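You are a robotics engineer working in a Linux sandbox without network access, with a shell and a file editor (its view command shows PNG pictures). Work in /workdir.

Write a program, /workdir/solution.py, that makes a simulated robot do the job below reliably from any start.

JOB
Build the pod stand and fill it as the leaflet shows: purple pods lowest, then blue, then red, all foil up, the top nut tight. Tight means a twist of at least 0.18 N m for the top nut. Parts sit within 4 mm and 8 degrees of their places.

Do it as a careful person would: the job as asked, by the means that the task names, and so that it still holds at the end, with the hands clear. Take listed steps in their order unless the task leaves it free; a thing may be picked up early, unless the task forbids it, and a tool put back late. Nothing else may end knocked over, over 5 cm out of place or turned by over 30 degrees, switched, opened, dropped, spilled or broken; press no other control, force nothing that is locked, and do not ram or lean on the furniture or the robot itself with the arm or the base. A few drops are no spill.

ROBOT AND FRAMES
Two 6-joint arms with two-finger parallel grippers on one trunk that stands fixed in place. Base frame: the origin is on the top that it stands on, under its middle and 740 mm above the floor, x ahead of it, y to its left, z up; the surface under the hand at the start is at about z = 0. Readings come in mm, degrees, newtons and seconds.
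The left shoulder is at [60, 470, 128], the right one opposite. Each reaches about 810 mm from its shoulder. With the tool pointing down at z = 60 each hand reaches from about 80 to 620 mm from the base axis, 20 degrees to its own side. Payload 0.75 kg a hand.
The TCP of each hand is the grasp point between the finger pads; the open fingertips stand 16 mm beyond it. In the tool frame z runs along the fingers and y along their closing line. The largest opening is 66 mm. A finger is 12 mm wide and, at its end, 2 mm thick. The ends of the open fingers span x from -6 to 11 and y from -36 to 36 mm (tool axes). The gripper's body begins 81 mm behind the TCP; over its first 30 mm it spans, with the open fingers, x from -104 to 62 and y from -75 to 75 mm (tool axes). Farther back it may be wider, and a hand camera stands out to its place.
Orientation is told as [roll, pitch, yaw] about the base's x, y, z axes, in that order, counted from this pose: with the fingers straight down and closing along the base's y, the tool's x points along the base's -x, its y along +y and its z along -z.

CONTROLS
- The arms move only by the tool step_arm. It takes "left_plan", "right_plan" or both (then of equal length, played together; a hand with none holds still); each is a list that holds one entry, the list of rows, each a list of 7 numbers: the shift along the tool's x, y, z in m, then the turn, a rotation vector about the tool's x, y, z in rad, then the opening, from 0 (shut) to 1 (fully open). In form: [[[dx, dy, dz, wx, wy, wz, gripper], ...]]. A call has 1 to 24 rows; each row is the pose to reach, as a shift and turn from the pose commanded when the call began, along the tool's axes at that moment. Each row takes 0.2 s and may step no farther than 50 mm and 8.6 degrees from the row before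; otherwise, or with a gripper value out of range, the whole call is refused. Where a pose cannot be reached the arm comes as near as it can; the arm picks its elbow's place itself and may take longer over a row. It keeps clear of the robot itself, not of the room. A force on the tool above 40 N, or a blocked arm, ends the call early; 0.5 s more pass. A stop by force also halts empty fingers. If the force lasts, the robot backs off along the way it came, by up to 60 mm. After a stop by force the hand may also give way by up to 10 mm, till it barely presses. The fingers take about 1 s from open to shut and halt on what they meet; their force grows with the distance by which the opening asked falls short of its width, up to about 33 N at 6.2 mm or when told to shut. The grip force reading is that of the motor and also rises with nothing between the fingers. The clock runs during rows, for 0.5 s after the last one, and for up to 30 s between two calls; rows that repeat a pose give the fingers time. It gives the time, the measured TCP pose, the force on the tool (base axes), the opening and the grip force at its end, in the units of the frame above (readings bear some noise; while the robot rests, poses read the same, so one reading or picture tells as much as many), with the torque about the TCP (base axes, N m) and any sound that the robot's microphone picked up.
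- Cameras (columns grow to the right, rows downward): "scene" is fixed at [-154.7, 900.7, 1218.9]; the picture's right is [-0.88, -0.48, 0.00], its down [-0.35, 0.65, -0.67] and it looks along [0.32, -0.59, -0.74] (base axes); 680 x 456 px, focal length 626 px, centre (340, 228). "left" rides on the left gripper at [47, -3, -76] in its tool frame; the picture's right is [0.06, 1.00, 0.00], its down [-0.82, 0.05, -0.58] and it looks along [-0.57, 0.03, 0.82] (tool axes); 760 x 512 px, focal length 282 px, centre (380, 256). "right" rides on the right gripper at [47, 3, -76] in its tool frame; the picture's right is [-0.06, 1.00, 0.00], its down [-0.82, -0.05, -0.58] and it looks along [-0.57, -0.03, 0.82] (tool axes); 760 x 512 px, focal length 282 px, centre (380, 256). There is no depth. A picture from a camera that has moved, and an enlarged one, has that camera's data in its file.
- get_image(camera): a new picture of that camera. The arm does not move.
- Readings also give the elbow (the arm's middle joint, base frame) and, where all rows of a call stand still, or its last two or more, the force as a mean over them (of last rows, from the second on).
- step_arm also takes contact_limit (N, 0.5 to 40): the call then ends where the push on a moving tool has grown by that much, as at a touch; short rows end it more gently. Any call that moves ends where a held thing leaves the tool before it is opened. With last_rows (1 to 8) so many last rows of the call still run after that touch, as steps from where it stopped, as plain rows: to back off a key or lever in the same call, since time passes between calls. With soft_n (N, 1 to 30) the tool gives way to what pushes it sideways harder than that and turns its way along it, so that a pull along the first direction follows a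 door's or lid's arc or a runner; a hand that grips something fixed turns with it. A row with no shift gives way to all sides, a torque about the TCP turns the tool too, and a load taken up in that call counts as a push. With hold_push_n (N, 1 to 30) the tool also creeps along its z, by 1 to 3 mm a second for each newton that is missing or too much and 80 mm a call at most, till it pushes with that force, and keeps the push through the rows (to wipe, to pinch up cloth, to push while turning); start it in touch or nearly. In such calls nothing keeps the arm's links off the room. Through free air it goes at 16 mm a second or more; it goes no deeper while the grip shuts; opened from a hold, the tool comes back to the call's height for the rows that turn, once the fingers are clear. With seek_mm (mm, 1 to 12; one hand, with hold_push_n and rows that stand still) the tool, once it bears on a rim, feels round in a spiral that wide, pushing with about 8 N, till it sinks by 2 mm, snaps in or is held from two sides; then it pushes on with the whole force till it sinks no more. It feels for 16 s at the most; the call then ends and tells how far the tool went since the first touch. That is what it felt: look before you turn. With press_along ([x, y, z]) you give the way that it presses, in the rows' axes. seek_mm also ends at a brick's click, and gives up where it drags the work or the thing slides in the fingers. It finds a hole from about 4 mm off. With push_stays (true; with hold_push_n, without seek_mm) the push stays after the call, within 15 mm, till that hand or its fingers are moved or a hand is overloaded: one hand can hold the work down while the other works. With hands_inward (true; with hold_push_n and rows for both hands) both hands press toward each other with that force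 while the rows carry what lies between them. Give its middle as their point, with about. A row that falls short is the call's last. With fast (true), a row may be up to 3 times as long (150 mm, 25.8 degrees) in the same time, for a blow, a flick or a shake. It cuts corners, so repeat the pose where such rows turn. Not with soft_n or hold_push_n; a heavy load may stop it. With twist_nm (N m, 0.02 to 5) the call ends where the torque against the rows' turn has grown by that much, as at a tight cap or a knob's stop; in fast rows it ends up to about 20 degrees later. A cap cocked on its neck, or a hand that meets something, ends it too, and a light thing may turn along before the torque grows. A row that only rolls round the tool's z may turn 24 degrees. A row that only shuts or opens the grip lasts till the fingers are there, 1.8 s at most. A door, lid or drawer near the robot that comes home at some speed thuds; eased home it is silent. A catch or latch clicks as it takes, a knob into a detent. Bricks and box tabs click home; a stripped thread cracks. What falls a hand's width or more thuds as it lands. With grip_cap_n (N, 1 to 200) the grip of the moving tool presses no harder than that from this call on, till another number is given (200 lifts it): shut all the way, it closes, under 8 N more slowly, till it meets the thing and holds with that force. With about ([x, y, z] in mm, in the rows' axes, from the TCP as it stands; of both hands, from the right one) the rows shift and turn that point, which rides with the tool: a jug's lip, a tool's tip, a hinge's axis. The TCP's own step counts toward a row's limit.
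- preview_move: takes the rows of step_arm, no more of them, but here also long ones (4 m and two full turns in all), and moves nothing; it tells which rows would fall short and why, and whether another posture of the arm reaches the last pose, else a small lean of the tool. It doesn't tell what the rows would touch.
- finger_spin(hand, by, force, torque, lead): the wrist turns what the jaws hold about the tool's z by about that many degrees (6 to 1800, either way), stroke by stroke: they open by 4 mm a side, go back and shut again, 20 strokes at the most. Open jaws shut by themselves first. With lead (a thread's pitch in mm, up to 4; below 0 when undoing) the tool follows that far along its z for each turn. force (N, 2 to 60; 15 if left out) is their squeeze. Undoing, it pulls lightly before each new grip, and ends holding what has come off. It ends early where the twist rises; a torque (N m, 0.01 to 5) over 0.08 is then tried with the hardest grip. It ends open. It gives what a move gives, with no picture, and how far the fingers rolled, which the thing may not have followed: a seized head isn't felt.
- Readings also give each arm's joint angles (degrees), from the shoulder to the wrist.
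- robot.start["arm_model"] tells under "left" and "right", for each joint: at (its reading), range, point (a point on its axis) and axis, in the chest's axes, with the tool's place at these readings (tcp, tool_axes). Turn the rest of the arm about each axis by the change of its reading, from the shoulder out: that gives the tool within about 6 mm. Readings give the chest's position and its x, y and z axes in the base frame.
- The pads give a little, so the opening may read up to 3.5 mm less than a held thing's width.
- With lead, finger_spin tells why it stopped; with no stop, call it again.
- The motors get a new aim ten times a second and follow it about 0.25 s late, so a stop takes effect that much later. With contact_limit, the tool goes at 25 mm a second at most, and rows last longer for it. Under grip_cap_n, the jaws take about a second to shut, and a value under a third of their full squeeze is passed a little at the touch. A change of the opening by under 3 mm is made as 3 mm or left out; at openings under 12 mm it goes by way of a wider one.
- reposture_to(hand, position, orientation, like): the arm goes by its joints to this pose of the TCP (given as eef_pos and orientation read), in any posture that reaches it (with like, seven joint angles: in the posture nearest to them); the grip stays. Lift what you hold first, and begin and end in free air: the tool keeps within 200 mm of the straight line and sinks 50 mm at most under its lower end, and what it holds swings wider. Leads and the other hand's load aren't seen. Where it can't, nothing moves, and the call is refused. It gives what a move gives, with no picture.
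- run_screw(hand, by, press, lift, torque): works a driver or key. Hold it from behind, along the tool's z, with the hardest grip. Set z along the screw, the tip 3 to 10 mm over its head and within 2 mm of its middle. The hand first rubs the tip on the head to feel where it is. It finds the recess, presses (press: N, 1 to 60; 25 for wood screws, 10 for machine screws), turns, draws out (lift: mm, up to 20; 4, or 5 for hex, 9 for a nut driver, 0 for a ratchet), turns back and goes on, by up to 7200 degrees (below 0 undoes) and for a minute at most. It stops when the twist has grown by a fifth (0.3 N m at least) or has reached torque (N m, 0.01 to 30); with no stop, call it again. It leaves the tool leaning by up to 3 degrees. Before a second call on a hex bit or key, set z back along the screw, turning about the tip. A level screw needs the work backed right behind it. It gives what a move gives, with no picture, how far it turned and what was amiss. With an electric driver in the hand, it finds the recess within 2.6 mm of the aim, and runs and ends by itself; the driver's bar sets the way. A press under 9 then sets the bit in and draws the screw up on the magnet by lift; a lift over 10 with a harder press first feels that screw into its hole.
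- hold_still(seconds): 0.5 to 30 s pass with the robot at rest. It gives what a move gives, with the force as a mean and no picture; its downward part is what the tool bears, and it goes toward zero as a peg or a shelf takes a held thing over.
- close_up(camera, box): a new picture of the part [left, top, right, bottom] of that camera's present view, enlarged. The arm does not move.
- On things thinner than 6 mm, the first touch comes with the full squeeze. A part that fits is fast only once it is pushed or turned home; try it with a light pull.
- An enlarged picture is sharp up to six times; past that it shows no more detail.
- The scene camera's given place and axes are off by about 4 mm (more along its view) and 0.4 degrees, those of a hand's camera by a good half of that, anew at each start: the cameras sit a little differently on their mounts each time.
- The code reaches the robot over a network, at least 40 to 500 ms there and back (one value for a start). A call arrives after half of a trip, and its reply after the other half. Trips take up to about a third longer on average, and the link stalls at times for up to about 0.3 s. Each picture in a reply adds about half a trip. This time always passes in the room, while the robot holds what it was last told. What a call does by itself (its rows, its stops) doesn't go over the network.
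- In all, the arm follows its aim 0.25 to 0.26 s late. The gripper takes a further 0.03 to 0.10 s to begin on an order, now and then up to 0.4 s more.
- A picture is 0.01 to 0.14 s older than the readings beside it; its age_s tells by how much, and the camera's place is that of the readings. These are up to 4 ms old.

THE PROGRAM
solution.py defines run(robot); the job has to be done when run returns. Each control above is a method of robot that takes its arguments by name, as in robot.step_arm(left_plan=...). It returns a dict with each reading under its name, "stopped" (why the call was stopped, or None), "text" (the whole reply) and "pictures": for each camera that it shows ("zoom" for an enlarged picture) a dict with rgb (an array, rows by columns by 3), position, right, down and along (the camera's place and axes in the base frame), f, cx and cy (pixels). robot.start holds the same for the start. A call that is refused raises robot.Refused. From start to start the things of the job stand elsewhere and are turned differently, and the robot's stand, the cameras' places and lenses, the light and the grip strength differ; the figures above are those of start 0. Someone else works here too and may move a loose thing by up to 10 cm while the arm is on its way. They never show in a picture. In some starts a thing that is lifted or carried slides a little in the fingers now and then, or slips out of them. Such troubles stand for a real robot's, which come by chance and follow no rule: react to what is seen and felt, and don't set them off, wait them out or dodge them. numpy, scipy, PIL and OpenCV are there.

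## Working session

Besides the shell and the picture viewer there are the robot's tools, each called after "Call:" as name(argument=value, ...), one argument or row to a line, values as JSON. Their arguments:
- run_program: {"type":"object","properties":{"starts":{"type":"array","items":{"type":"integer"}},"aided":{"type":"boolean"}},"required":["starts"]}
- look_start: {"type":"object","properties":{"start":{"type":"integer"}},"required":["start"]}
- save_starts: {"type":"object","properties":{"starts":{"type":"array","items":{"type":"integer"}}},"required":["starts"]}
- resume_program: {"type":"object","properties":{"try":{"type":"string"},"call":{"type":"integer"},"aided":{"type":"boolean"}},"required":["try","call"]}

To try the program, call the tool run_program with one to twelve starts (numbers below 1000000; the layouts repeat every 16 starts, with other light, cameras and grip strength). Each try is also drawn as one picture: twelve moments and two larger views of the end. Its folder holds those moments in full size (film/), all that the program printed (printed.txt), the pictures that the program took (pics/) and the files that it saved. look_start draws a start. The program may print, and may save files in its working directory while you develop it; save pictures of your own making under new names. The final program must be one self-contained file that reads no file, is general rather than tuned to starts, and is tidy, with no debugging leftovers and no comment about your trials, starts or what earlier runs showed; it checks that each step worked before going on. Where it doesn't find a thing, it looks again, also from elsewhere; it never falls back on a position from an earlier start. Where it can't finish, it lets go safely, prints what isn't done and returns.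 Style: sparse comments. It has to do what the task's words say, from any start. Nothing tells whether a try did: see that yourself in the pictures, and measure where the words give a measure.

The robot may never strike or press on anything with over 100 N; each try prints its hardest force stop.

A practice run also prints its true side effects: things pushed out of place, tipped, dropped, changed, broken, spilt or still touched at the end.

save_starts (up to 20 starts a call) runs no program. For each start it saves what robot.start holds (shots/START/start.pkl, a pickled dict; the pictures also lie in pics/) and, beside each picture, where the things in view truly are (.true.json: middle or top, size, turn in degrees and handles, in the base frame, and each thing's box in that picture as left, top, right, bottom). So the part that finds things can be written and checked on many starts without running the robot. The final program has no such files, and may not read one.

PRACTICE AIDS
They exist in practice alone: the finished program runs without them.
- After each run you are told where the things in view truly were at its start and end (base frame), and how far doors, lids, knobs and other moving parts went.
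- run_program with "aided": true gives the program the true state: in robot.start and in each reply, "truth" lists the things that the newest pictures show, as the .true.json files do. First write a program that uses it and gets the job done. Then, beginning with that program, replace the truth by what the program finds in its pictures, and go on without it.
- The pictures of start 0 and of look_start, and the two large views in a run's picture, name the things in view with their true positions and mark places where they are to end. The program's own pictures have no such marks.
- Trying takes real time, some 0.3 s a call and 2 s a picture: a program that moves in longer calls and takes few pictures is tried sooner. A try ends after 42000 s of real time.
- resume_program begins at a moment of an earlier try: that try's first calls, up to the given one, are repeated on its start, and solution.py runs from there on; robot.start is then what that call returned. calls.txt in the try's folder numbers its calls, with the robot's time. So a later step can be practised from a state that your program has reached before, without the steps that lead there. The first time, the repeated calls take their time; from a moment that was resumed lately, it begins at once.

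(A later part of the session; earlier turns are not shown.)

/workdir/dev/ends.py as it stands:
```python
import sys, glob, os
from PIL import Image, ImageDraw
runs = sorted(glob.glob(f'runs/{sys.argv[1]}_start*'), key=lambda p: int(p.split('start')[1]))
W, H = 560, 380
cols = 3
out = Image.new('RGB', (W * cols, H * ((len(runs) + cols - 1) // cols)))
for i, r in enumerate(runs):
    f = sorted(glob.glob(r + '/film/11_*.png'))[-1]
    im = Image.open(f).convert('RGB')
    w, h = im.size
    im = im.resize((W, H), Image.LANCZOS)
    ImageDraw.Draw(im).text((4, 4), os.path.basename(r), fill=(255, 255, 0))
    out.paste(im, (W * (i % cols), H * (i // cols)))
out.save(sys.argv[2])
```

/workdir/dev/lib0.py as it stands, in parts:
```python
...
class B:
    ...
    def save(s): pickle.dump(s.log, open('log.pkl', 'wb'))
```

View /tmp/ends48.png

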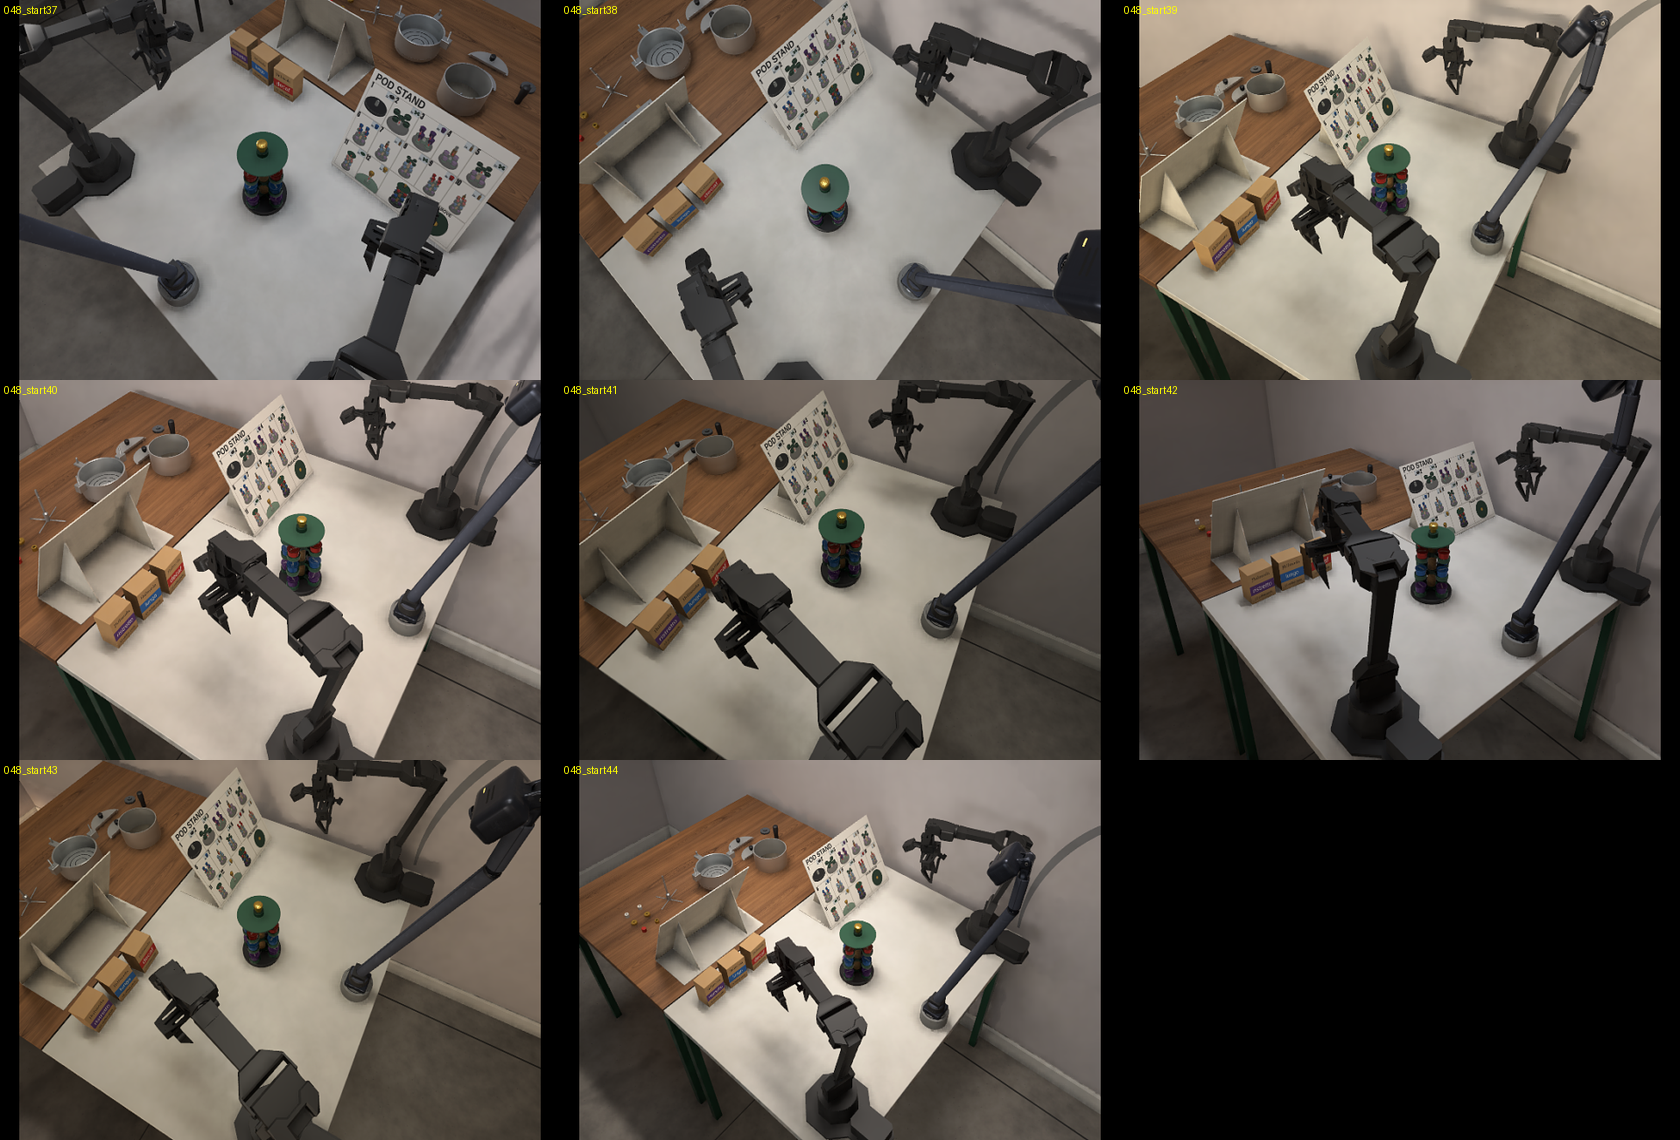

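Call:
run_program(
  starts=[45,46,47,48,49,50,51,52],
)

```text
start 45: the program ran to its end; ended at 1417 s after 733 calls; force stops 0; side effects: none; picture: runs/049_start45/film.png
truly, at the start (base frame, mm): pod tier middle [242.0, 228.0, 7.0], turned 148.0 degrees; ristretto coffee pod middle [503.0, -33.0, 14.0], turned 14.0 degrees; ristretto coffee pod middle [201.0, -28.0, 14.0], turned -98.0 degrees; ristretto coffee pod middle [307.0, -337.0, 14.0], turned -162.0 degrees; ristretto coffee pod middle [408.0, -253.0, 14.0], turned 57.0 degrees; post middle [379.0, 356.0, 37.0], turned -173.0 degrees; pod tier middle [245.0, 457.0, 7.0], turned -141.0 degrees; lungo coffee pod middle [190.0, -366.0, 14.0], turned 14.0 degrees; lungo coffee pod middle [402.0, -468.0, 14.0], turned -123.0 degrees; lungo coffee pod middle [304.0, -156.0, 14.0], turned -109.0 degrees; lungo coffee pod middle [402.0, -346.0, 14.0], turned 72.0 degrees; post middle [203.0, 55.0, 37.0], turned -110.0 degrees; pod tier middle [464.0, 204.0, 7.0], turned -8.0 degrees; decaf coffee pod middle [181.0, -261.0, 14.0], turned 115.0 degrees; decaf coffee pod middle [118.0, -99.0, 14.0], turned 4.0 degrees; decaf coffee pod middle [408.0, -111.0, 14.0], turned -136.0 degrees
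truly, at the end (base frame, mm): pod tier middle [345.0, 20.0, 81.0], turned 179.0 degrees; ristretto coffee pod middle [346.0, -28.0, 34.0], turned 30.0 degrees; ristretto coffee pod middle [344.0, 67.0, 34.0], turned -113.0 degrees; ristretto coffee pod middle [297.0, 19.0, 34.0], turned -178.0 degrees; ristretto coffee pod middle [392.0, 20.0, 34.0], turned 117.0 degrees; post middle [345.0, 20.0, 125.0], turned -177.0 degrees; pod tier middle [345.0, 20.0, 139.0], turned -177.0 degrees; lungo coffee pod middle [297.0, 20.0, 92.0], turned -91.0 degrees; lungo coffee pod middle [344.0, -28.0, 92.0], turned -141.0 degrees; lungo coffee pod middle [346.0, 67.0, 92.0], turned 71.0 degrees; post middle [345.0, 20.0, 67.0], turned -89.0 degrees; pod tier middle [345.0, 20.0, 23.0], turned 0.0 degrees; decaf coffee pod middle [298.0, 17.0, 150.0], turned 98.0 degrees; decaf coffee pod middle [393.0, 21.0, 150.0], turned 58.0 degrees; decaf coffee pod middle [343.0, 67.0, 150.0], turned -54.0 degrees; decaf coffee pod middle [347.0, -28.0, 149.0], turned -118.0 degrees
The stand is built and filled, and its nut is tight.

start 46: the program ran to its end; ended at 1493 s after 737 calls; force stops 0; side effects: none; picture: runs/049_start46/film.png
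truly, at the start (base frame, mm): pod tier middle [126.0, 259.0, 7.0], turned 174.0 degrees; ristretto coffee pod middle [370.0, -121.0, 14.0], turned -121.0 degrees; ristretto coffee pod middle [520.0, -212.0, 14.0], turned 14.0 degrees; ristretto coffee pod middle [328.0, -364.0, 14.0], turned -166.0 degrees; ristretto coffee pod middle [143.0, -347.0, 14.0], turned -177.0 degrees; post middle [614.0, 303.0, 37.0], turned -12.0 degrees; pod tier middle [323.0, 379.0, 7.0], turned 23.0 degrees; lungo coffee pod middle [243.0, -335.0, 14.0], turned 107.0 degrees; lungo coffee pod middle [448.0, -109.0, 14.0], turned 176.0 degrees; lungo coffee pod middle [426.0, -480.0, 14.0], turned -84.0 degrees; lungo coffee pod middle [260.0, -231.0, 14.0], turned 2.0 degrees; post middle [417.0, 162.0, 37.0], turned -95.0 degrees; pod tier middle [545.0, 153.0, 7.0], turned 137.0 degrees; decaf coffee pod middle [219.0, -116.0, 14.0], turned 16.0 degrees; decaf coffee pod middle [454.0, -289.0, 14.0], turned 51.0 degrees; decaf coffee pod middle [233.0, 103.0, 14.0], turned 14.0 degrees
truly, at the end (base frame, mm): pod tier middle [345.0, 20.0, 139.0], turned -176.0 degrees; ristretto coffee pod middle [345.0, 68.0, 34.0], turned -107.0 degrees; ristretto coffee pod middle [347.0, -28.0, 34.0], turned 43.0 degrees; ristretto coffee pod middle [297.0, 19.0, 34.0], turned -166.0 degrees; ristretto coffee pod middle [393.0, 22.0, 34.0], turned 20.0 degrees; post middle [345.0, 20.0, 125.0], turned -85.0 degrees; pod tier middle [345.0, 20.0, 81.0], turned 0.0 degrees; lungo coffee pod middle [298.0, 21.0, 92.0], turned -9.0 degrees; lungo coffee pod middle [345.0, -27.0, 91.0], turned 20.0 degrees; lungo coffee pod middle [345.0, 68.0, 92.0], turned -26.0 degrees; post middle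 [345.0, 20.0, 67.0], turned -88.0 degrees; pod tier middle [345.0, 20.0, 23.0], turned 92.0 degrees; decaf coffee pod middle [342.0, 67.0, 150.0], turned -26.0 degrees; decaf coffee pod middle [298.0, 17.0, 150.0], turned 68.0 degrees; decaf coffee pod middle [393.0, 23.0, 149.0], turned 7.0 degrees; decaf coffee pod middle [349.0, -27.0, 149.0], turned -152.0 degrees
Trying again: the blue pod is no longer there.
The stand is built and filled, and its nut is tight.

start 47: the program ran to its end; ended at 1724 s after 769 calls; force stops 0; side effects: none; picture: runs/049_start47/film.png
truly, at the start (base frame, mm): pod tier middle [302.0, 211.0, 7.0], turned -84.0 degrees; ristretto coffee pod middle [200.0, 30.0, 14.0], turned -14.0 degrees; ristretto coffee pod middle [321.0, -322.0, 14.0], turned 161.0 degrees; ristretto coffee pod middle [444.0, -420.0, 14.0], turned -151.0 degrees; ristretto coffee pod middle [425.0, -121.0, 14.0], turned -172.0 degrees; post middle [433.0, 128.0, 37.0], turned -169.0 degrees; pod tier middle [238.0, 414.0, 7.0], turned -111.0 degrees; lungo coffee pod middle [160.0, -59.0, 14.0], turned 73.0 degrees; lungo coffee pod middle [496.0, 28.0, 14.0], turned 20.0 degrees; lungo coffee pod middle [505.0, -75.0, 14.0], turned -34.0 degrees; lungo coffee pod middle [125.0, -228.0, 14.0], turned 150.0 degrees; post middle [558.0, 75.0, 37.0], turned 118.0 degrees; pod tier middle [534.0, 250.0, 7.0], turned 103.0 degrees; decaf coffee pod middle [567.0, 8.0, 14.0], turned 152.0 degrees; decaf coffee pod middle [378.0, -395.0, 14.0], turned 114.0 degrees; decaf coffee pod middle [64.0, -326.0, 14.0], turned 77.0 degrees
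truly, at the end (base frame, mm): pod tier middle [345.0, 20.0, 81.0], turned -90.0 degrees; ristretto coffee pod middle [346.0, -28.0, 34.0], turned 1.0 degrees; ristretto coffee pod middle [393.0, 20.0, 34.0], turned -123.0 degrees; ristretto coffee pod middle [297.0, 19.0, 34.0], turned -62.0 degrees; ristretto coffee pod middle [346.0, 68.0, 34.0], turned -157.0 degrees; post middle [345.0, 20.0, 125.0], turned -177.0 degrees; pod tier middle [345.0, 20.0, 139.0], turned 3.0 degrees; lungo coffee pod middle [297.0, 21.0, 92.0], turned 89.0 degrees; lungo coffee pod middle [345.0, 69.0, 91.0], turned 5.0 degrees; lungo coffee pod middle [345.0, -27.0, 92.0], turned -22.0 degrees; post middle [345.0, 20.0, 67.0], turned 91.0 degrees; pod tier middle [345.0, 20.0, 23.0], turned 90.0 degrees; decaf coffee pod middle [347.0, -28.0, 150.0], turned 141.0 degrees; decaf coffee pod middle [393.0, 22.0, 149.0], turned -154.0 degrees; decaf coffee pod middle [343.0, 67.0, 149.0], turned -87.0 degrees; decaf coffee pod middle [297.0, 17.0, 150.0], turned -64.0 degrees
Trying again: a pose is out of reach.
Trying again: the nut does not enter its seat.
The stand is built and filled, and its nut is tight.

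start 48: the program ran to its end; ended at 1418 s after 703 calls; force stops 0; side effects: none; picture: runs/049_start48/film.png
truly, at the start (base frame, mm): pod tier middle [366.0, 185.0, 7.0], turned -3.0 degrees; ristretto coffee pod middle [265.0, -115.0, 14.0], turned 4.0 degrees; ristretto coffee pod middle [193.0, -80.0, 14.0], turned 123.0 degrees; ristretto coffee pod middle [479.0, -211.0, 14.0], turned -130.0 degrees; ristretto coffee pod middle [168.0, -348.0, 14.0], turned 158.0 degrees; post middle [387.0, -189.0, 37.0], turned 75.0 degrees; pod tier middle [303.0, 347.0, 7.0], turned -97.0 degrees; lungo coffee pod middle [331.0, -92.0, 14.0], turned 9.0 degrees; lungo coffee pod middle [418.0, -348.0, 14.0], turned -103.0 degrees; lungo coffee pod middle [206.0, -247.0, 14.0], turned 91.0 degrees; lungo coffee pod middle [229.0, -451.0, 14.0], turned -118.0 degrees; post middle [501.0, 61.0, 37.0], turned 17.0 degrees; pod tier middle [562.0, 245.0, 7.0], turned -73.0 degrees; decaf coffee pod middle [234.0, 191.0, 14.0], turned 44.0 degrees; decaf coffee pod middle [494.0, -293.0, 14.0], turned 30.0 degrees; decaf coffee pod middle [486.0, -404.0, 14.0], turned 140.0 degrees
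truly, at the end (base frame, mm): pod tier middle [345.0, 20.0, 81.0], turned -2.0 degrees; ristretto coffee pod middle [346.0, 69.0, 34.0], turned -55.0 degrees; ristretto coffee pod middle [345.0, -28.0, 34.0], turned 62.0 degrees; ristretto coffee pod middle [393.0, 19.0, 34.0], turned -116.0 degrees; ristretto coffee pod middle [298.0, 20.0, 34.0], turned 69.0 degrees; post middle [345.0, 20.0, 125.0], turned 90.0 degrees; pod tier middle [345.0, 20.0, 139.0], turned 180.0 degrees; lungo coffee pod middle [393.0, 18.0, 92.0], turned -23.0 degrees; lungo coffee pod middle [347.0, 67.0, 92.0], turned -104.0 degrees; lungo coffee pod middle [343.0, -28.0, 92.0], turned 43.0 degrees; post middle [345.0, 20.0, 67.0], turned 0.0 degrees; pod tier middle [345.0, 20.0, 23.0], turned -91.0 degrees; decaf coffee pod middle [346.0, 67.0, 149.0], turned 89.0 degrees; decaf coffee pod middle [345.0, -28.0, 150.0], turned 30.0 degrees; decaf coffee pod middle [393.0, 19.0, 149.0], turned 153.0 degrees; decaf coffee pod middle [298.0, 20.0, 150.0], turned -35.0 degrees
The stand is built and filled, and its nut is tight.

start 49: the program ran to its end; ended at 1663 s after 777 calls; force stops 0; side effects: none; picture: runs/049_start49/film.png
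truly, at the start (base frame, mm): pod tier middle [206.0, 219.0, 7.0], turned -19.0 degrees; ristretto coffee pod middle [180.0, 81.0, 14.0], turned -99.0 degrees; ristretto coffee pod middle [96.0, -313.0, 14.0], turned 41.0 degrees; ristretto coffee pod middle [483.0, -165.0, 14.0], turned -79.0 degrees; ristretto coffee pod middle [463.0, -314.0, 14.0], turned -4.0 degrees; post middle [519.0, 42.0, 37.0], turned 119.0 degrees; pod tier middle [238.0, 450.0, 7.0], turned 95.0 degrees; lungo coffee pod middle [186.0, -228.0, 14.0], turned 175.0 degrees; lungo coffee pod middle [269.0, -282.0, 14.0], turned 5.0 degrees; lungo coffee pod middle [400.0, -124.0, 14.0], turned -156.0 degrees; lungo coffee pod middle [336.0, -262.0, 14.0], turned 74.0 degrees; post middle [335.0, 174.0, 37.0], turned 120.0 degrees; pod tier middle [555.0, 200.0, 7.0], turned 179.0 degrees; decaf coffee pod middle [405.0, -372.0, 14.0], turned -92.0 degrees; decaf coffee pod middle [487.0, -415.0, 14.0], turned 93.0 degrees; decaf coffee pod middle [211.0, -134.0, 14.0], turned -42.0 degrees
truly, at the end (base frame, mm): pod tier middle [345.0, 20.0, 81.0], turned 0.0 degrees; ristretto coffee pod middle [392.0, 21.0, 34.0], turned -127.0 degrees; ristretto coffee pod middle [346.0, -27.0, 34.0], turned 149.0 degrees; ristretto coffee pod middle [344.0, 67.0, 34.0], turned -48.0 degrees; ristretto coffee pod middle [297.0, 18.0, 34.0], turned 13.0 degrees; post middle [345.0, 20.0, 67.0], turned 92.0 degrees; pod tier middle [345.0, 20.0, 139.0], turned -176.0 degrees; lungo coffee pod middle [345.0, -27.0, 92.0], turned -142.0 degrees; lungo coffee pod middle [392.0, 20.0, 92.0], turned 64.0 degrees; lungo coffee pod middle [298.0, 20.0, 92.0], turned -141.0 degrees; lungo coffee pod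 middle [345.0, 67.0, 91.0], turned 63.0 degrees; post middle [345.0, 20.0, 125.0], turned 94.0 degrees; pod tier middle [345.0, 20.0, 23.0], turned -178.0 degrees; decaf coffee pod middle [342.0, 67.0, 149.0], turned 2.0 degrees; decaf coffee pod middle [348.0, -28.0, 150.0], turned 170.0 degrees; decaf coffee pod middle [393.0, 23.0, 149.0], turned -6.0 degrees
Trying again: the tier is no longer there.
The stand is built and filled, and its nut is tight.

start 50: the program ran to its end; ended at 1576 s after 708 calls; force stops 0; side effects: none; picture: runs/049_start50/film.png
truly, at the start (base frame, mm): pod tier middle [146.0, 218.0, 7.0], turned 111.0 degrees; ristretto coffee pod middle [92.0, -331.0, 14.0], turned 45.0 degrees; ristretto coffee pod middle [495.0, -125.0, 14.0], turned 56.0 degrees; ristretto coffee pod middle [509.0, -364.0, 14.0], turned 31.0 degrees; ristretto coffee pod middle [298.0, -327.0, 14.0], turned -21.0 degrees; post middle [276.0, 91.0, 37.0], turned 174.0 degrees; pod tier middle [258.0, 414.0, 7.0], turned -163.0 degrees; lungo coffee pod middle [433.0, -363.0, 14.0], turned -66.0 degrees; lungo coffee pod middle [231.0, -183.0, 14.0], turned 60.0 degrees; lungo coffee pod middle [337.0, -206.0, 14.0], turned -148.0 degrees; lungo coffee pod middle [487.0, -438.0, 14.0], turned 81.0 degrees; post middle [377.0, 166.0, 37.0], turned -133.0 degrees; pod tier middle [619.0, 53.0, 7.0], turned 83.0 degrees; decaf coffee pod middle [329.0, -478.0, 14.0], turned 112.0 degrees; decaf coffee pod middle [390.0, -444.0, 14.0], turned 87.0 degrees; decaf coffee pod middle [480.0, -196.0, 14.0], turned -84.0 degrees
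truly, at the end (base frame, mm): pod tier middle [345.0, -30.0, 23.0], turned 90.0 degrees; ristretto coffee pod middle [345.0, -77.0, 34.0], turned 123.0 degrees; ristretto coffee pod middle [298.0, -29.0, 34.0], turned 86.0 degrees; ristretto coffee pod middle [346.0, 19.0, 34.0], turned 77.0 degrees; ristretto coffee pod middle [394.0, -30.0, 34.0], turned 38.0 degrees; post middle [345.0, -30.0, 125.0], turned -180.0 degrees; pod tier middle [344.0, -30.0, 139.0], turned -91.0 degrees; lungo coffee pod middle [348.0, 18.0, 92.0], turned 7.0 degrees; lungo coffee pod middle [393.0, -31.0, 92.0], turned 87.0 degrees; lungo coffee pod middle [343.0, -77.0, 92.0], turned -105.0 degrees; lungo coffee pod middle [297.0, -28.0, 92.0], turned 169.0 degrees; post middle [345.0, -30.0, 67.0], turned 180.0 degrees; pod tier middle [345.0, -30.0, 81.0], turned 88.0 degrees; decaf coffee pod middle [344.0, -78.0, 149.0], turned -157.0 degrees; decaf coffee pod middle [392.0, -31.0, 150.0], turned 176.0 degrees; decaf coffee pod middle [297.0, -29.0, 150.0], turned -55.0 degrees
The stand is built and filled, and its nut is tight.

start 51: the program ran to its end; ended at 1413 s after 678 calls; force stops 0; side effects: none; picture: runs/049_start51/film.png
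truly, at the start (base frame, mm): pod tier middle [130.0, 160.0, 7.0], turned 72.0 degrees; ristretto coffee pod middle [283.0, -308.0, 14.0], turned 101.0 degrees; ristretto coffee pod middle [160.0, -7.0, 14.0], turned 14.0 degrees; ristretto coffee pod middle [474.0, 67.0, 14.0], turned -130.0 degrees; ristretto coffee pod middle [201.0, -455.0, 14.0], turned -134.0 degrees; post middle [415.0, -259.0, 37.0], turned 103.0 degrees; pod tier middle [296.0, 369.0, 7.0], turned -119.0 degrees; lungo coffee pod middle [282.0, -421.0, 14.0], turned 70.0 degrees; lungo coffee pod middle [291.0, -184.0, 14.0], turned -158.0 degrees; lungo coffee pod middle [459.0, -83.0, 14.0], turned 0.0 degrees; lungo coffee pod middle [427.0, -382.0, 14.0], turned 67.0 degrees; post middle [520.0, -181.0, 37.0], turned -111.0 degrees; pod tier middle [496.0, 236.0, 7.0], turned -95.0 degrees; decaf coffee pod middle [109.0, -113.0, 14.0], turned -73.0 degrees; decaf coffee pod middle [111.0, -233.0, 14.0], turned -71.0 degrees; decaf coffee pod middle [176.0, -127.0, 14.0], turned -7.0 degrees
truly, at the end (base frame, mm): pod tier middle [345.0, 20.0, 81.0], turned 179.0 degrees; ristretto coffee pod middle [345.0, -28.0, 34.0], turned 74.0 degrees; ristretto coffee pod middle [297.0, 18.0, 34.0], turned 0.0 degrees; ristretto coffee pod middle [345.0, 67.0, 34.0], turned -144.0 degrees; ristretto coffee pod middle [393.0, 21.0, 34.0], turned 108.0 degrees; post middle [345.0, 20.0, 125.0], turned 92.0 degrees; pod tier middle [345.0, 20.0, 139.0], turned -88.0 degrees; lungo coffee pod middle [392.0, 19.0, 92.0], turned 71.0 degrees; lungo coffee pod middle [298.0, 21.0, 92.0], turned 171.0 degrees; lungo coffee pod middle [344.0, -27.0, 92.0], turned 14.0 degrees; lungo coffee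 pod middle [347.0, 67.0, 92.0], turned 156.0 degrees; post middle [345.0, 20.0, 67.0], turned -89.0 degrees; pod tier middle [345.0, 20.0, 23.0], turned -89.0 degrees; decaf coffee pod middle [297.0, 18.0, 150.0], turned -133.0 degrees; decaf coffee pod middle [344.0, 68.0, 150.0], turned -162.0 degrees; decaf coffee pod middle [347.0, -28.0, 149.0], turned 25.0 degrees
The stand is built and filled, and its nut is tight.

start 52: the program ran to its end; ended at 1478 s after 747 calls; force stops 0; side effects: none; picture: runs/049_start52/film.png
truly, at the start (base frame, mm): pod tier middle [175.0, 202.0, 7.0], turned -167.0 degrees; ristretto coffee pod middle [473.0, -475.0, 14.0], turned -139.0 degrees; ristretto coffee pod middle [176.0, -125.0, 14.0], turned 153.0 degrees; ristretto coffee pod middle [396.0, -478.0, 14.0], turned -154.0 degrees; ristretto coffee pod middle [352.0, -148.0, 14.0], turned -177.0 degrees; post middle [420.0, -87.0, 37.0], turned 160.0 degrees; pod tier middle [248.0, 484.0, 7.0], turned 79.0 degrees; lungo coffee pod middle [460.0, -171.0, 14.0], turned 177.0 degrees; lungo coffee pod middle [410.0, -245.0, 14.0], turned 135.0 degrees; lungo coffee pod middle [223.0, 22.0, 14.0], turned -115.0 degrees; lungo coffee pod middle [259.0, -250.0, 14.0], turned 173.0 degrees; post middle [506.0, 61.0, 37.0], turned 3.0 degrees; pod tier middle [457.0, 205.0, 7.0], turned -74.0 degrees; decaf coffee pod middle [290.0, -453.0, 14.0], turned 78.0 degrees; decaf coffee pod middle [488.0, -359.0, 14.0], turned -3.0 degrees; decaf coffee pod middle [282.0, -111.0, 14.0], turned 158.0 degrees
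truly, at the end (base frame, mm): pod tier middle [345.0, 20.0, 81.0], turned -179.0 degrees; ristretto coffee pod middle [393.0, 22.0, 34.0], turned -47.0 degrees; ristretto coffee pod middle [344.0, 69.0, 34.0], turned -174.0 degrees; ristretto coffee pod middle [297.0, 18.0, 34.0], turned -138.0 degrees; ristretto coffee pod middle [347.0, -27.0, 34.0], turned -128.0 degrees; post middle [345.0, 20.0, 125.0], turned -175.0 degrees; pod tier middle [345.0, 20.0, 139.0], turned 3.0 degrees; lungo coffee pod middle [345.0, -27.0, 91.0], turned -168.0 degrees; lungo coffee pod middle [344.0, 67.0, 92.0], turned -165.0 degrees; lungo coffee pod middle [298.0, 19.0, 92.0], turned -113.0 degrees; lungo coffee pod middle [392.0, 21.0, 92.0], turned 141.0 degrees; post middle [345.0, 20.0, 67.0], turned 2.0 degrees; pod tier middle [345.0, 20.0, 23.0], turned -88.0 degrees; decaf coffee pod middle [393.0, 21.0, 150.0], turned 93.0 degrees; decaf coffee pod middle [347.0, -28.0, 149.0], turned 14.0 degrees; decaf coffee pod middle [297.0, 17.0, 149.0], turned 131.0 degrees
Trying again: the purple pod is no longer there.
The stand is built and filled, and its nut is tight.
```

```bash
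cd /workdir && md5sum solution.py && rm -f /tmp/ends49.png; python3 dev/ends.py 049 /tmp/ends49.png; cat runs/049_start47/printed.txt; head -5 runs/049_start47/calls.txt; grep -il -E "thud|crack|slip|leaves|left the" runs/048_start*/calls.txt runs/049_start*/calls.txt; for r in runs/048_start* runs/049_start*; do echo $r $(grep -c . $r/calls.txt) $(ls $r/pics | wc -l); done
```

```text
23444a405c78a6946f24d72301c6119c  solution.py
Trying again: a pose is out of reach.
Trying again: the nut does not enter its seat.
The stand is built and filled, and its nut is tight.
1 1.0 s reposture_to
2 4.2 s step_arm
3 5.3 s reposture_to
4 8.8 s step_arm
5 9.2 s get_image
runs/048_start37 691 322
runs/048_start38 744 310
runs/048_start39 712 316
runs/048_start40 744 318
runs/048_start41 721 314
runs/048_start42 751 322
runs/048_start43 686 320
runs/048_start44 738 326
runs/049_start45 733 324
runs/049_start46 737 336
runs/049_start47 769 340
runs/049_start48 703 312
runs/049_start49 777 332
runs/049_start50 708 316
runs/049_start51 678 314
runs/049_start52 747 330
```

View /tmp/ends49.png

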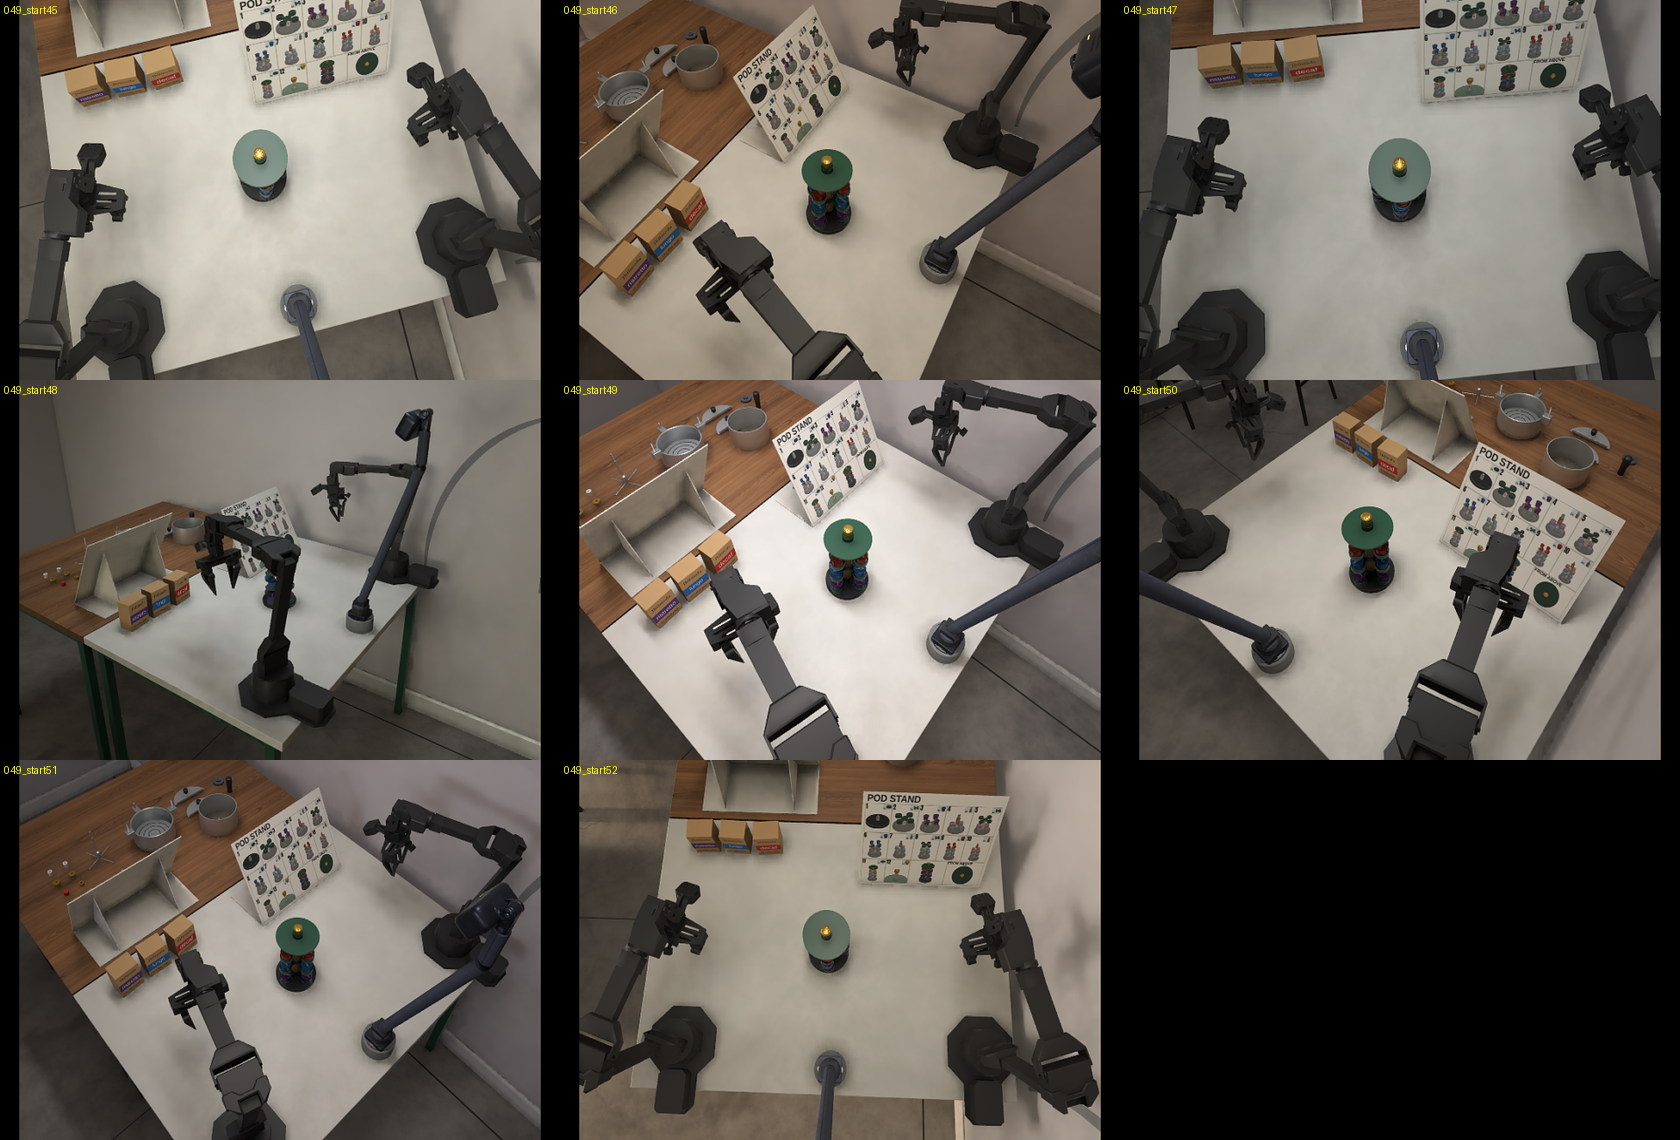

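```bash
cd /workdir && ls runs/049_start48/pics | tail -24; tail -30 runs/049_start48/calls.txt
```

```text
703_left.json
703_left.png
708_left.json
708_left.png
713_left.json
713_left.png
718_left.json
718_left.png
724_left.json
724_left.png
729_left.json
729_left.png
737_left.json
737_left.png
746_left.json
746_left.png
748_right.json
748_right.png
754_right.json
754_right.png
758_left.json
758_left.png
761_left.json
761_left.png
674 1343.9 s step_arm
675 1345.3 s step_arm
676 1353.0 s step_arm
677 1353.9 s reposture_to
678 1355.1 s step_arm
679 1355.2 s get_image
680 1358.8 s step_arm
681 1359.8 s step_arm
682 1361.1 s step_arm
683 1364.3 s step_arm
684 1365.2 s reposture_to
685 1367.9 s step_arm
686 1369.3 s step_arm
687 1370.7 s step_arm
688 1370.9 s get_image
689 1374.9 s step_arm
690 1375.0 s get_image
691 1378.7 s step_arm
692 1380.5 s step_arm
693 1382.0 s step_arm
694 1385.4 s step_arm
695 1386.5 s step_arm
696 1386.7 s get_image
697 1398.0 s step_arm
698 1401.2 s step_arm
699 1401.4 s get_image
700 1407.6 s step_arm
701 1409.8 s step_arm
702 1410.0 s get_image
703 1417.5 s step_arm
```

```bash
cd /workdir && cat src/80_job.py
```

```text
# ---------------------------------------------------------------- the job

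THREAD_TURN = THREAD / 1.25 * 2 * np.pi
SNUG, TIGHT = 0.15, (0.33, 0.26, 0.2)  # twists in N m that end a stroke
PLAY = 3 * DEG  # of a part on its square peg, to either side
UNWIND = (20 * DEG, -5 * DEG)  # turns that centre the square pegs in their play once the nut is tight


class Builder(Handler):
    tight = False
    checked = False  # whether the covered pods have been looked at since the stand last changed

    def sight_nut(self, arm):
        """Measures the nut on its stud; returns its height above the lid."""
        nut, lid = self.parts(NUT)[0], self.parts(LID)[0]
        view = arm.look()
        if self.sight_stand(view) is None:
            raise Trouble("the stand is not where it was")
        fit = view.fit_well(NUT, nut.T, spread((1, 1, 2), (DEG, DEG, 1e-4)), 3, tries=4)
        if fit.good < NUT.fair or apart(fit.T, lid.T) > 4:
            raise Trouble("the nut is not seen on its stud")
        nut.T[2, 3] = fit.T[2, 3]
        return nut.T[2, 3] - lid.T[2, 3] - LID.height

    def reach_nut(self):
        """Brings open fingers around the nut; returns the way to turn it."""
        way = self.cheapest(self.strokes(self.parts(NUT)[0]))
        if way is None:
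            raise Trouble("the nut cannot be reached")
        self.tried.append(way)
        arm, nut, middle = way.arm, way.thing, way.heading - way.span / 2
        self.park(self.other(arm))
        arm.opening = OPEN
        self.go(arm, arm.joints(drawn_back(way.grip.hand(nut.T, middle, way.tilt))))
        self.sight_nut(arm)
        arm.opening = way.grip.taking
        for height in (15, 0):
            arm.glide(raised(way.grip.hand(nut.T, middle, way.tilt), height), 10.0)
        return way

    def swing(self, way, angle, step, sink=0.0, **options):
        """Swings the hand about the nut's axis."""
        arm, T = way.arm, raised(way.thing.T, -sink)
        headings = heading_of(arm.tool()) + np.linspace(0, angle, min(2 + int(abs(angle) / step), 24))[1:]
        arm.lead([arm.joints(way.grip.hand(T, heading, way.tilt)) for heading in headings], arm.opening == 0, **options)

    def grip_nut(self, way, heading):
        arm = way.arm
        self.swing(way, wrap(heading - heading_of(arm.tool())), 6 * DEG)
        arm.settle(way.grip.hand(way.thing.T, heading, way.tilt), 0.9, 3)
        arm.set_fingers(0)
        if not way.grip.holds(arm.width):
            raise Trouble("the fingers missed the nut")

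    def stroke(self, way, angle, step, torque, afterwards=()):
        """Grips the nut, turns it and lets go; tells whether the twist stopped it."""
        self.grip_nut(way, way.heading - (way.span + angle) / 2)
        try:
            self.swing(way, angle, step, 2.0 if angle < 0 else 0.5, twist_nm=torque)
            stopped = False
        except Interrupted as stop:
            if "torque" not in str(stop):
                raise
            stopped = True
        for back in afterwards if stopped else ():
            self.swing(way, back, step, 1.0)
        way.arm.set_fingers(way.grip.taking)
        return stopped

    def square_up(self, way):
        """Turns the stand by its nut until the other hand sees the upper tiers in line with the lowest."""
        viewer, (lowest, *upper) = self.other(way.arm), self.parts(TIER)

        def twist():
            self.sight_tiers(viewer.look())
            return np.mean([wrap(yaw_of(tier.T) - yaw_of(lowest.T), QUARTER) for tier in upper])

        places = [q for _, q in self.side_viewpoints([viewer]) if self.room(viewer)(q) > 10]
        if not places:
            return
        self.go(viewer, places[0])
        for _ in range(3):
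            off = twist()
            if abs(off) < 1.5 * DEG:
                break
            sense = -np.sign(off)
            self.grip_nut(way, way.heading - way.span / 2)
            for _ in range(6):
                self.swing(way, sense * 2.5 * DEG, 2.5 * DEG, 1.0)
                if sense * twist() > -0.7 * DEG:
                    break
            self.swing(way, -sense * PLAY, 2.5 * DEG, 1.0)
            way.arm.set_fingers(way.grip.taking)

    def tighten(self):
        """Runs the nut down stroke by stroke and tightens it."""
        way = self.reach_nut()
        for _ in range(int(1.5 * THREAD_TURN / way.span)):
            stopped = self.stroke(way, -way.span, 5 * DEG, SNUG)
            if self.sight_nut(way.arm) < 1.5 and stopped:
                break
        else:
            raise Trouble("the nut does not run down")
        if not any(self.stroke(way, -min(way.span, 60 * DEG), 2.5 * DEG, torque, UNWIND) for torque in TIGHT):
            raise Trouble("the nut does not come tight")
        if self.sight_nut(way.arm) > 1.5:
            raise Trouble("the nut is not down on the lid")
        self.tight = True
        self.square_up(way)
        self.withdraw(way.arm, way.arm.tool())

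    def loosen(self):
        way = self.reach_nut()
        for _ in range(int(1.2 * THREAD_TURN / way.span)):
            self.stroke(way, way.span, 5 * DEG, 2 * TIGHT[0])
            height = self.sight_nut(way.arm)
        self.withdraw(way.arm, way.arm.tool())
        if height < THREAD - 1.5:
            raise Trouble("the nut does not come off")

    def in_the_way(self):
        """The uppermost of the parts that have to come off again before a pod can be put back, if there are any."""
        unfilled = [tier for tier, kind in zip(self.parts(TIER), PODS) if self.seats_for(kind)]
        above = [thing for thing in self.built + self.strays() if unfilled and thing.T[2, 3] > unfilled[0].T[2, 3] + 50]
        return max(above, key=lambda thing: thing.T[2, 3], default=None)

    def take_off(self, thing):
        if thing in self.built:
            if thing.kind is NUT:
                self.loosen()
            self.built.remove(thing)
            self.loose.append(thing)
        self.shift(thing)

    def hemmed_in(self):
        """A thing that can be taken now but not beside the finished stand, if there is one."""
        for thing in [thing for thing in self.loose if apart(thing.T, self.built[0].T) < 200]:
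            self.built.append(Thing(BASE, raised(self.built[0].T, 190)))
            reachable = any(option.cost < 14 for option in self.shifting_options(thing))
            self.built.pop()
            if not reachable and self.cheapest(self.shifting_options(thing)):
                return thing

    def fetch(self, kind):
        """Picks up a thing of this kind, or does what has to be done before that."""
        strays = self.strays()
        obstacle = next((thing for thing in strays if thing.kind is not kind), None) or (kind is TIER and self.hemmed_in())
        if obstacle:
            return self.shift(obstacle)
        things, seats = strays or [thing for thing in self.loose if thing.kind is kind], self.seats_for(kind)
        option = self.cheapest(option for thing in things for option in self.direct_options(thing, seats))
        if option is None:
            return self.shift(things[0])
        if kind is LID:  # it will hide the stand from the hand that holds it
            for arm, q in self.viewpoints(self.top(), [option.arm])[:1]:
                if self.sight_stand(self.scan_from(arm, q)) is None:
                    raise Trouble("the stand is not where it was")
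        self.take(option)

    def begin(self):
        if not self.loose:
            self.survey()
        if self.missing(BASE):
            self.search(BASE)
        self.built = [thing for thing in self.loose if thing.kind is BASE][-1:]
        self.loose = [thing for thing in self.loose if thing.kind is not BASE]

    def advance(self):
        """Does the next thing that there is to do."""
        arm = next((arm for arm in self.arms if arm.held), None)
        left = self.steps_left()
        if not self.built:
            self.begin()
        elif arm and arm.held.kind is left[0] and arm.grip is GRIPS[left[0]] and arm.attempts < 3:
            self.insert(arm)
        elif arm:
            self.put_down(arm)
        elif self.in_the_way():
            self.take_off(self.in_the_way())
        elif not left and not self.tight:
            self.tighten()
        elif (not left or self.built[-1].kind in (TIER, LID)) and not self.checked:
            self.look_under()
            self.checked = True
        elif self.missing(left[0]):
            self.search(left[0])
        else:
            self.fetch(left[0])

    def recover(self):
        for arm in self.arms:
            self.free(arm)
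        if self.built:
            self.inspect()

    def build(self):
        trouble, moves, failures, setbacks = None, 0, 0, 0
        while not (self.tight and self.checked):
            if moves > 30 or failures > 8 or setbacks > 40:
                raise trouble or Trouble("the work does not get on")
            size, moves = len(self.built), moves + 1
            try:
                if trouble:
                    self.recover()
                trouble = None
                self.advance()
            except Trouble as new:
                trouble, failures = new, failures + 1
                print(f"Trying again: {trouble}.")
            if len(self.built) != size:
                moves, failures, setbacks = 0, 0, setbacks + (len(self.built) < size)
                self.tried, self.tight, self.checked = [], False, False

    def leave(self):
        """Sets down whatever is still held and takes both hands away."""
        for arm in self.arms:
            for _ in range(3):
                try:
                    self.free(arm)
                    if arm.held:
                        self.put_down(arm)
                    self.park(arm)
                    break
                except Trouble as trouble:
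                    print(f"The {arm.side} hand is not clear yet: {trouble}.")


def run(robot):
    builder = Builder(robot)
    try:
        builder.build()
        print("The stand is built and filled, and its nut is tight.")
    except Exception as trouble:
        left = [f"place a {kind.name}" for kind in builder.steps_left()]
        left.append("check the covered pods" if builder.tight else "tighten the nut")
        print(f"Stopped: {trouble}. Not done: {', '.join(left)}.")
    builder.leave()
```

```bash
cd /workdir && cat > dev/lasts.py <<'EOF'
import sys, glob, os
from PIL import Image, ImageDraw
r = sys.argv[1]
fs = sorted(glob.glob(r + '/pics/*.png'), key=lambda p: int(os.path.basename(p).split('_')[0]))[-6:]
W, H = 570, 384
out = Image.new('RGB', (W * 3, H * 2))
for i, f in enumerate(fs):
    im = Image.open(f).convert('RGB').resize((W, H), Image.LANCZOS)
    ImageDraw.Draw(im).text((4, 4), os.path.basename(f), fill=(255, 255, 0))
    out.paste(im, (W * (i % 3), H * (i // 3)))
out.save(sys.argv[2])
EOF
rm -f /tmp/l48.png; python3 dev/lasts.py runs/049_start48 /tmp/l48.png
```

```text
(no output)
```

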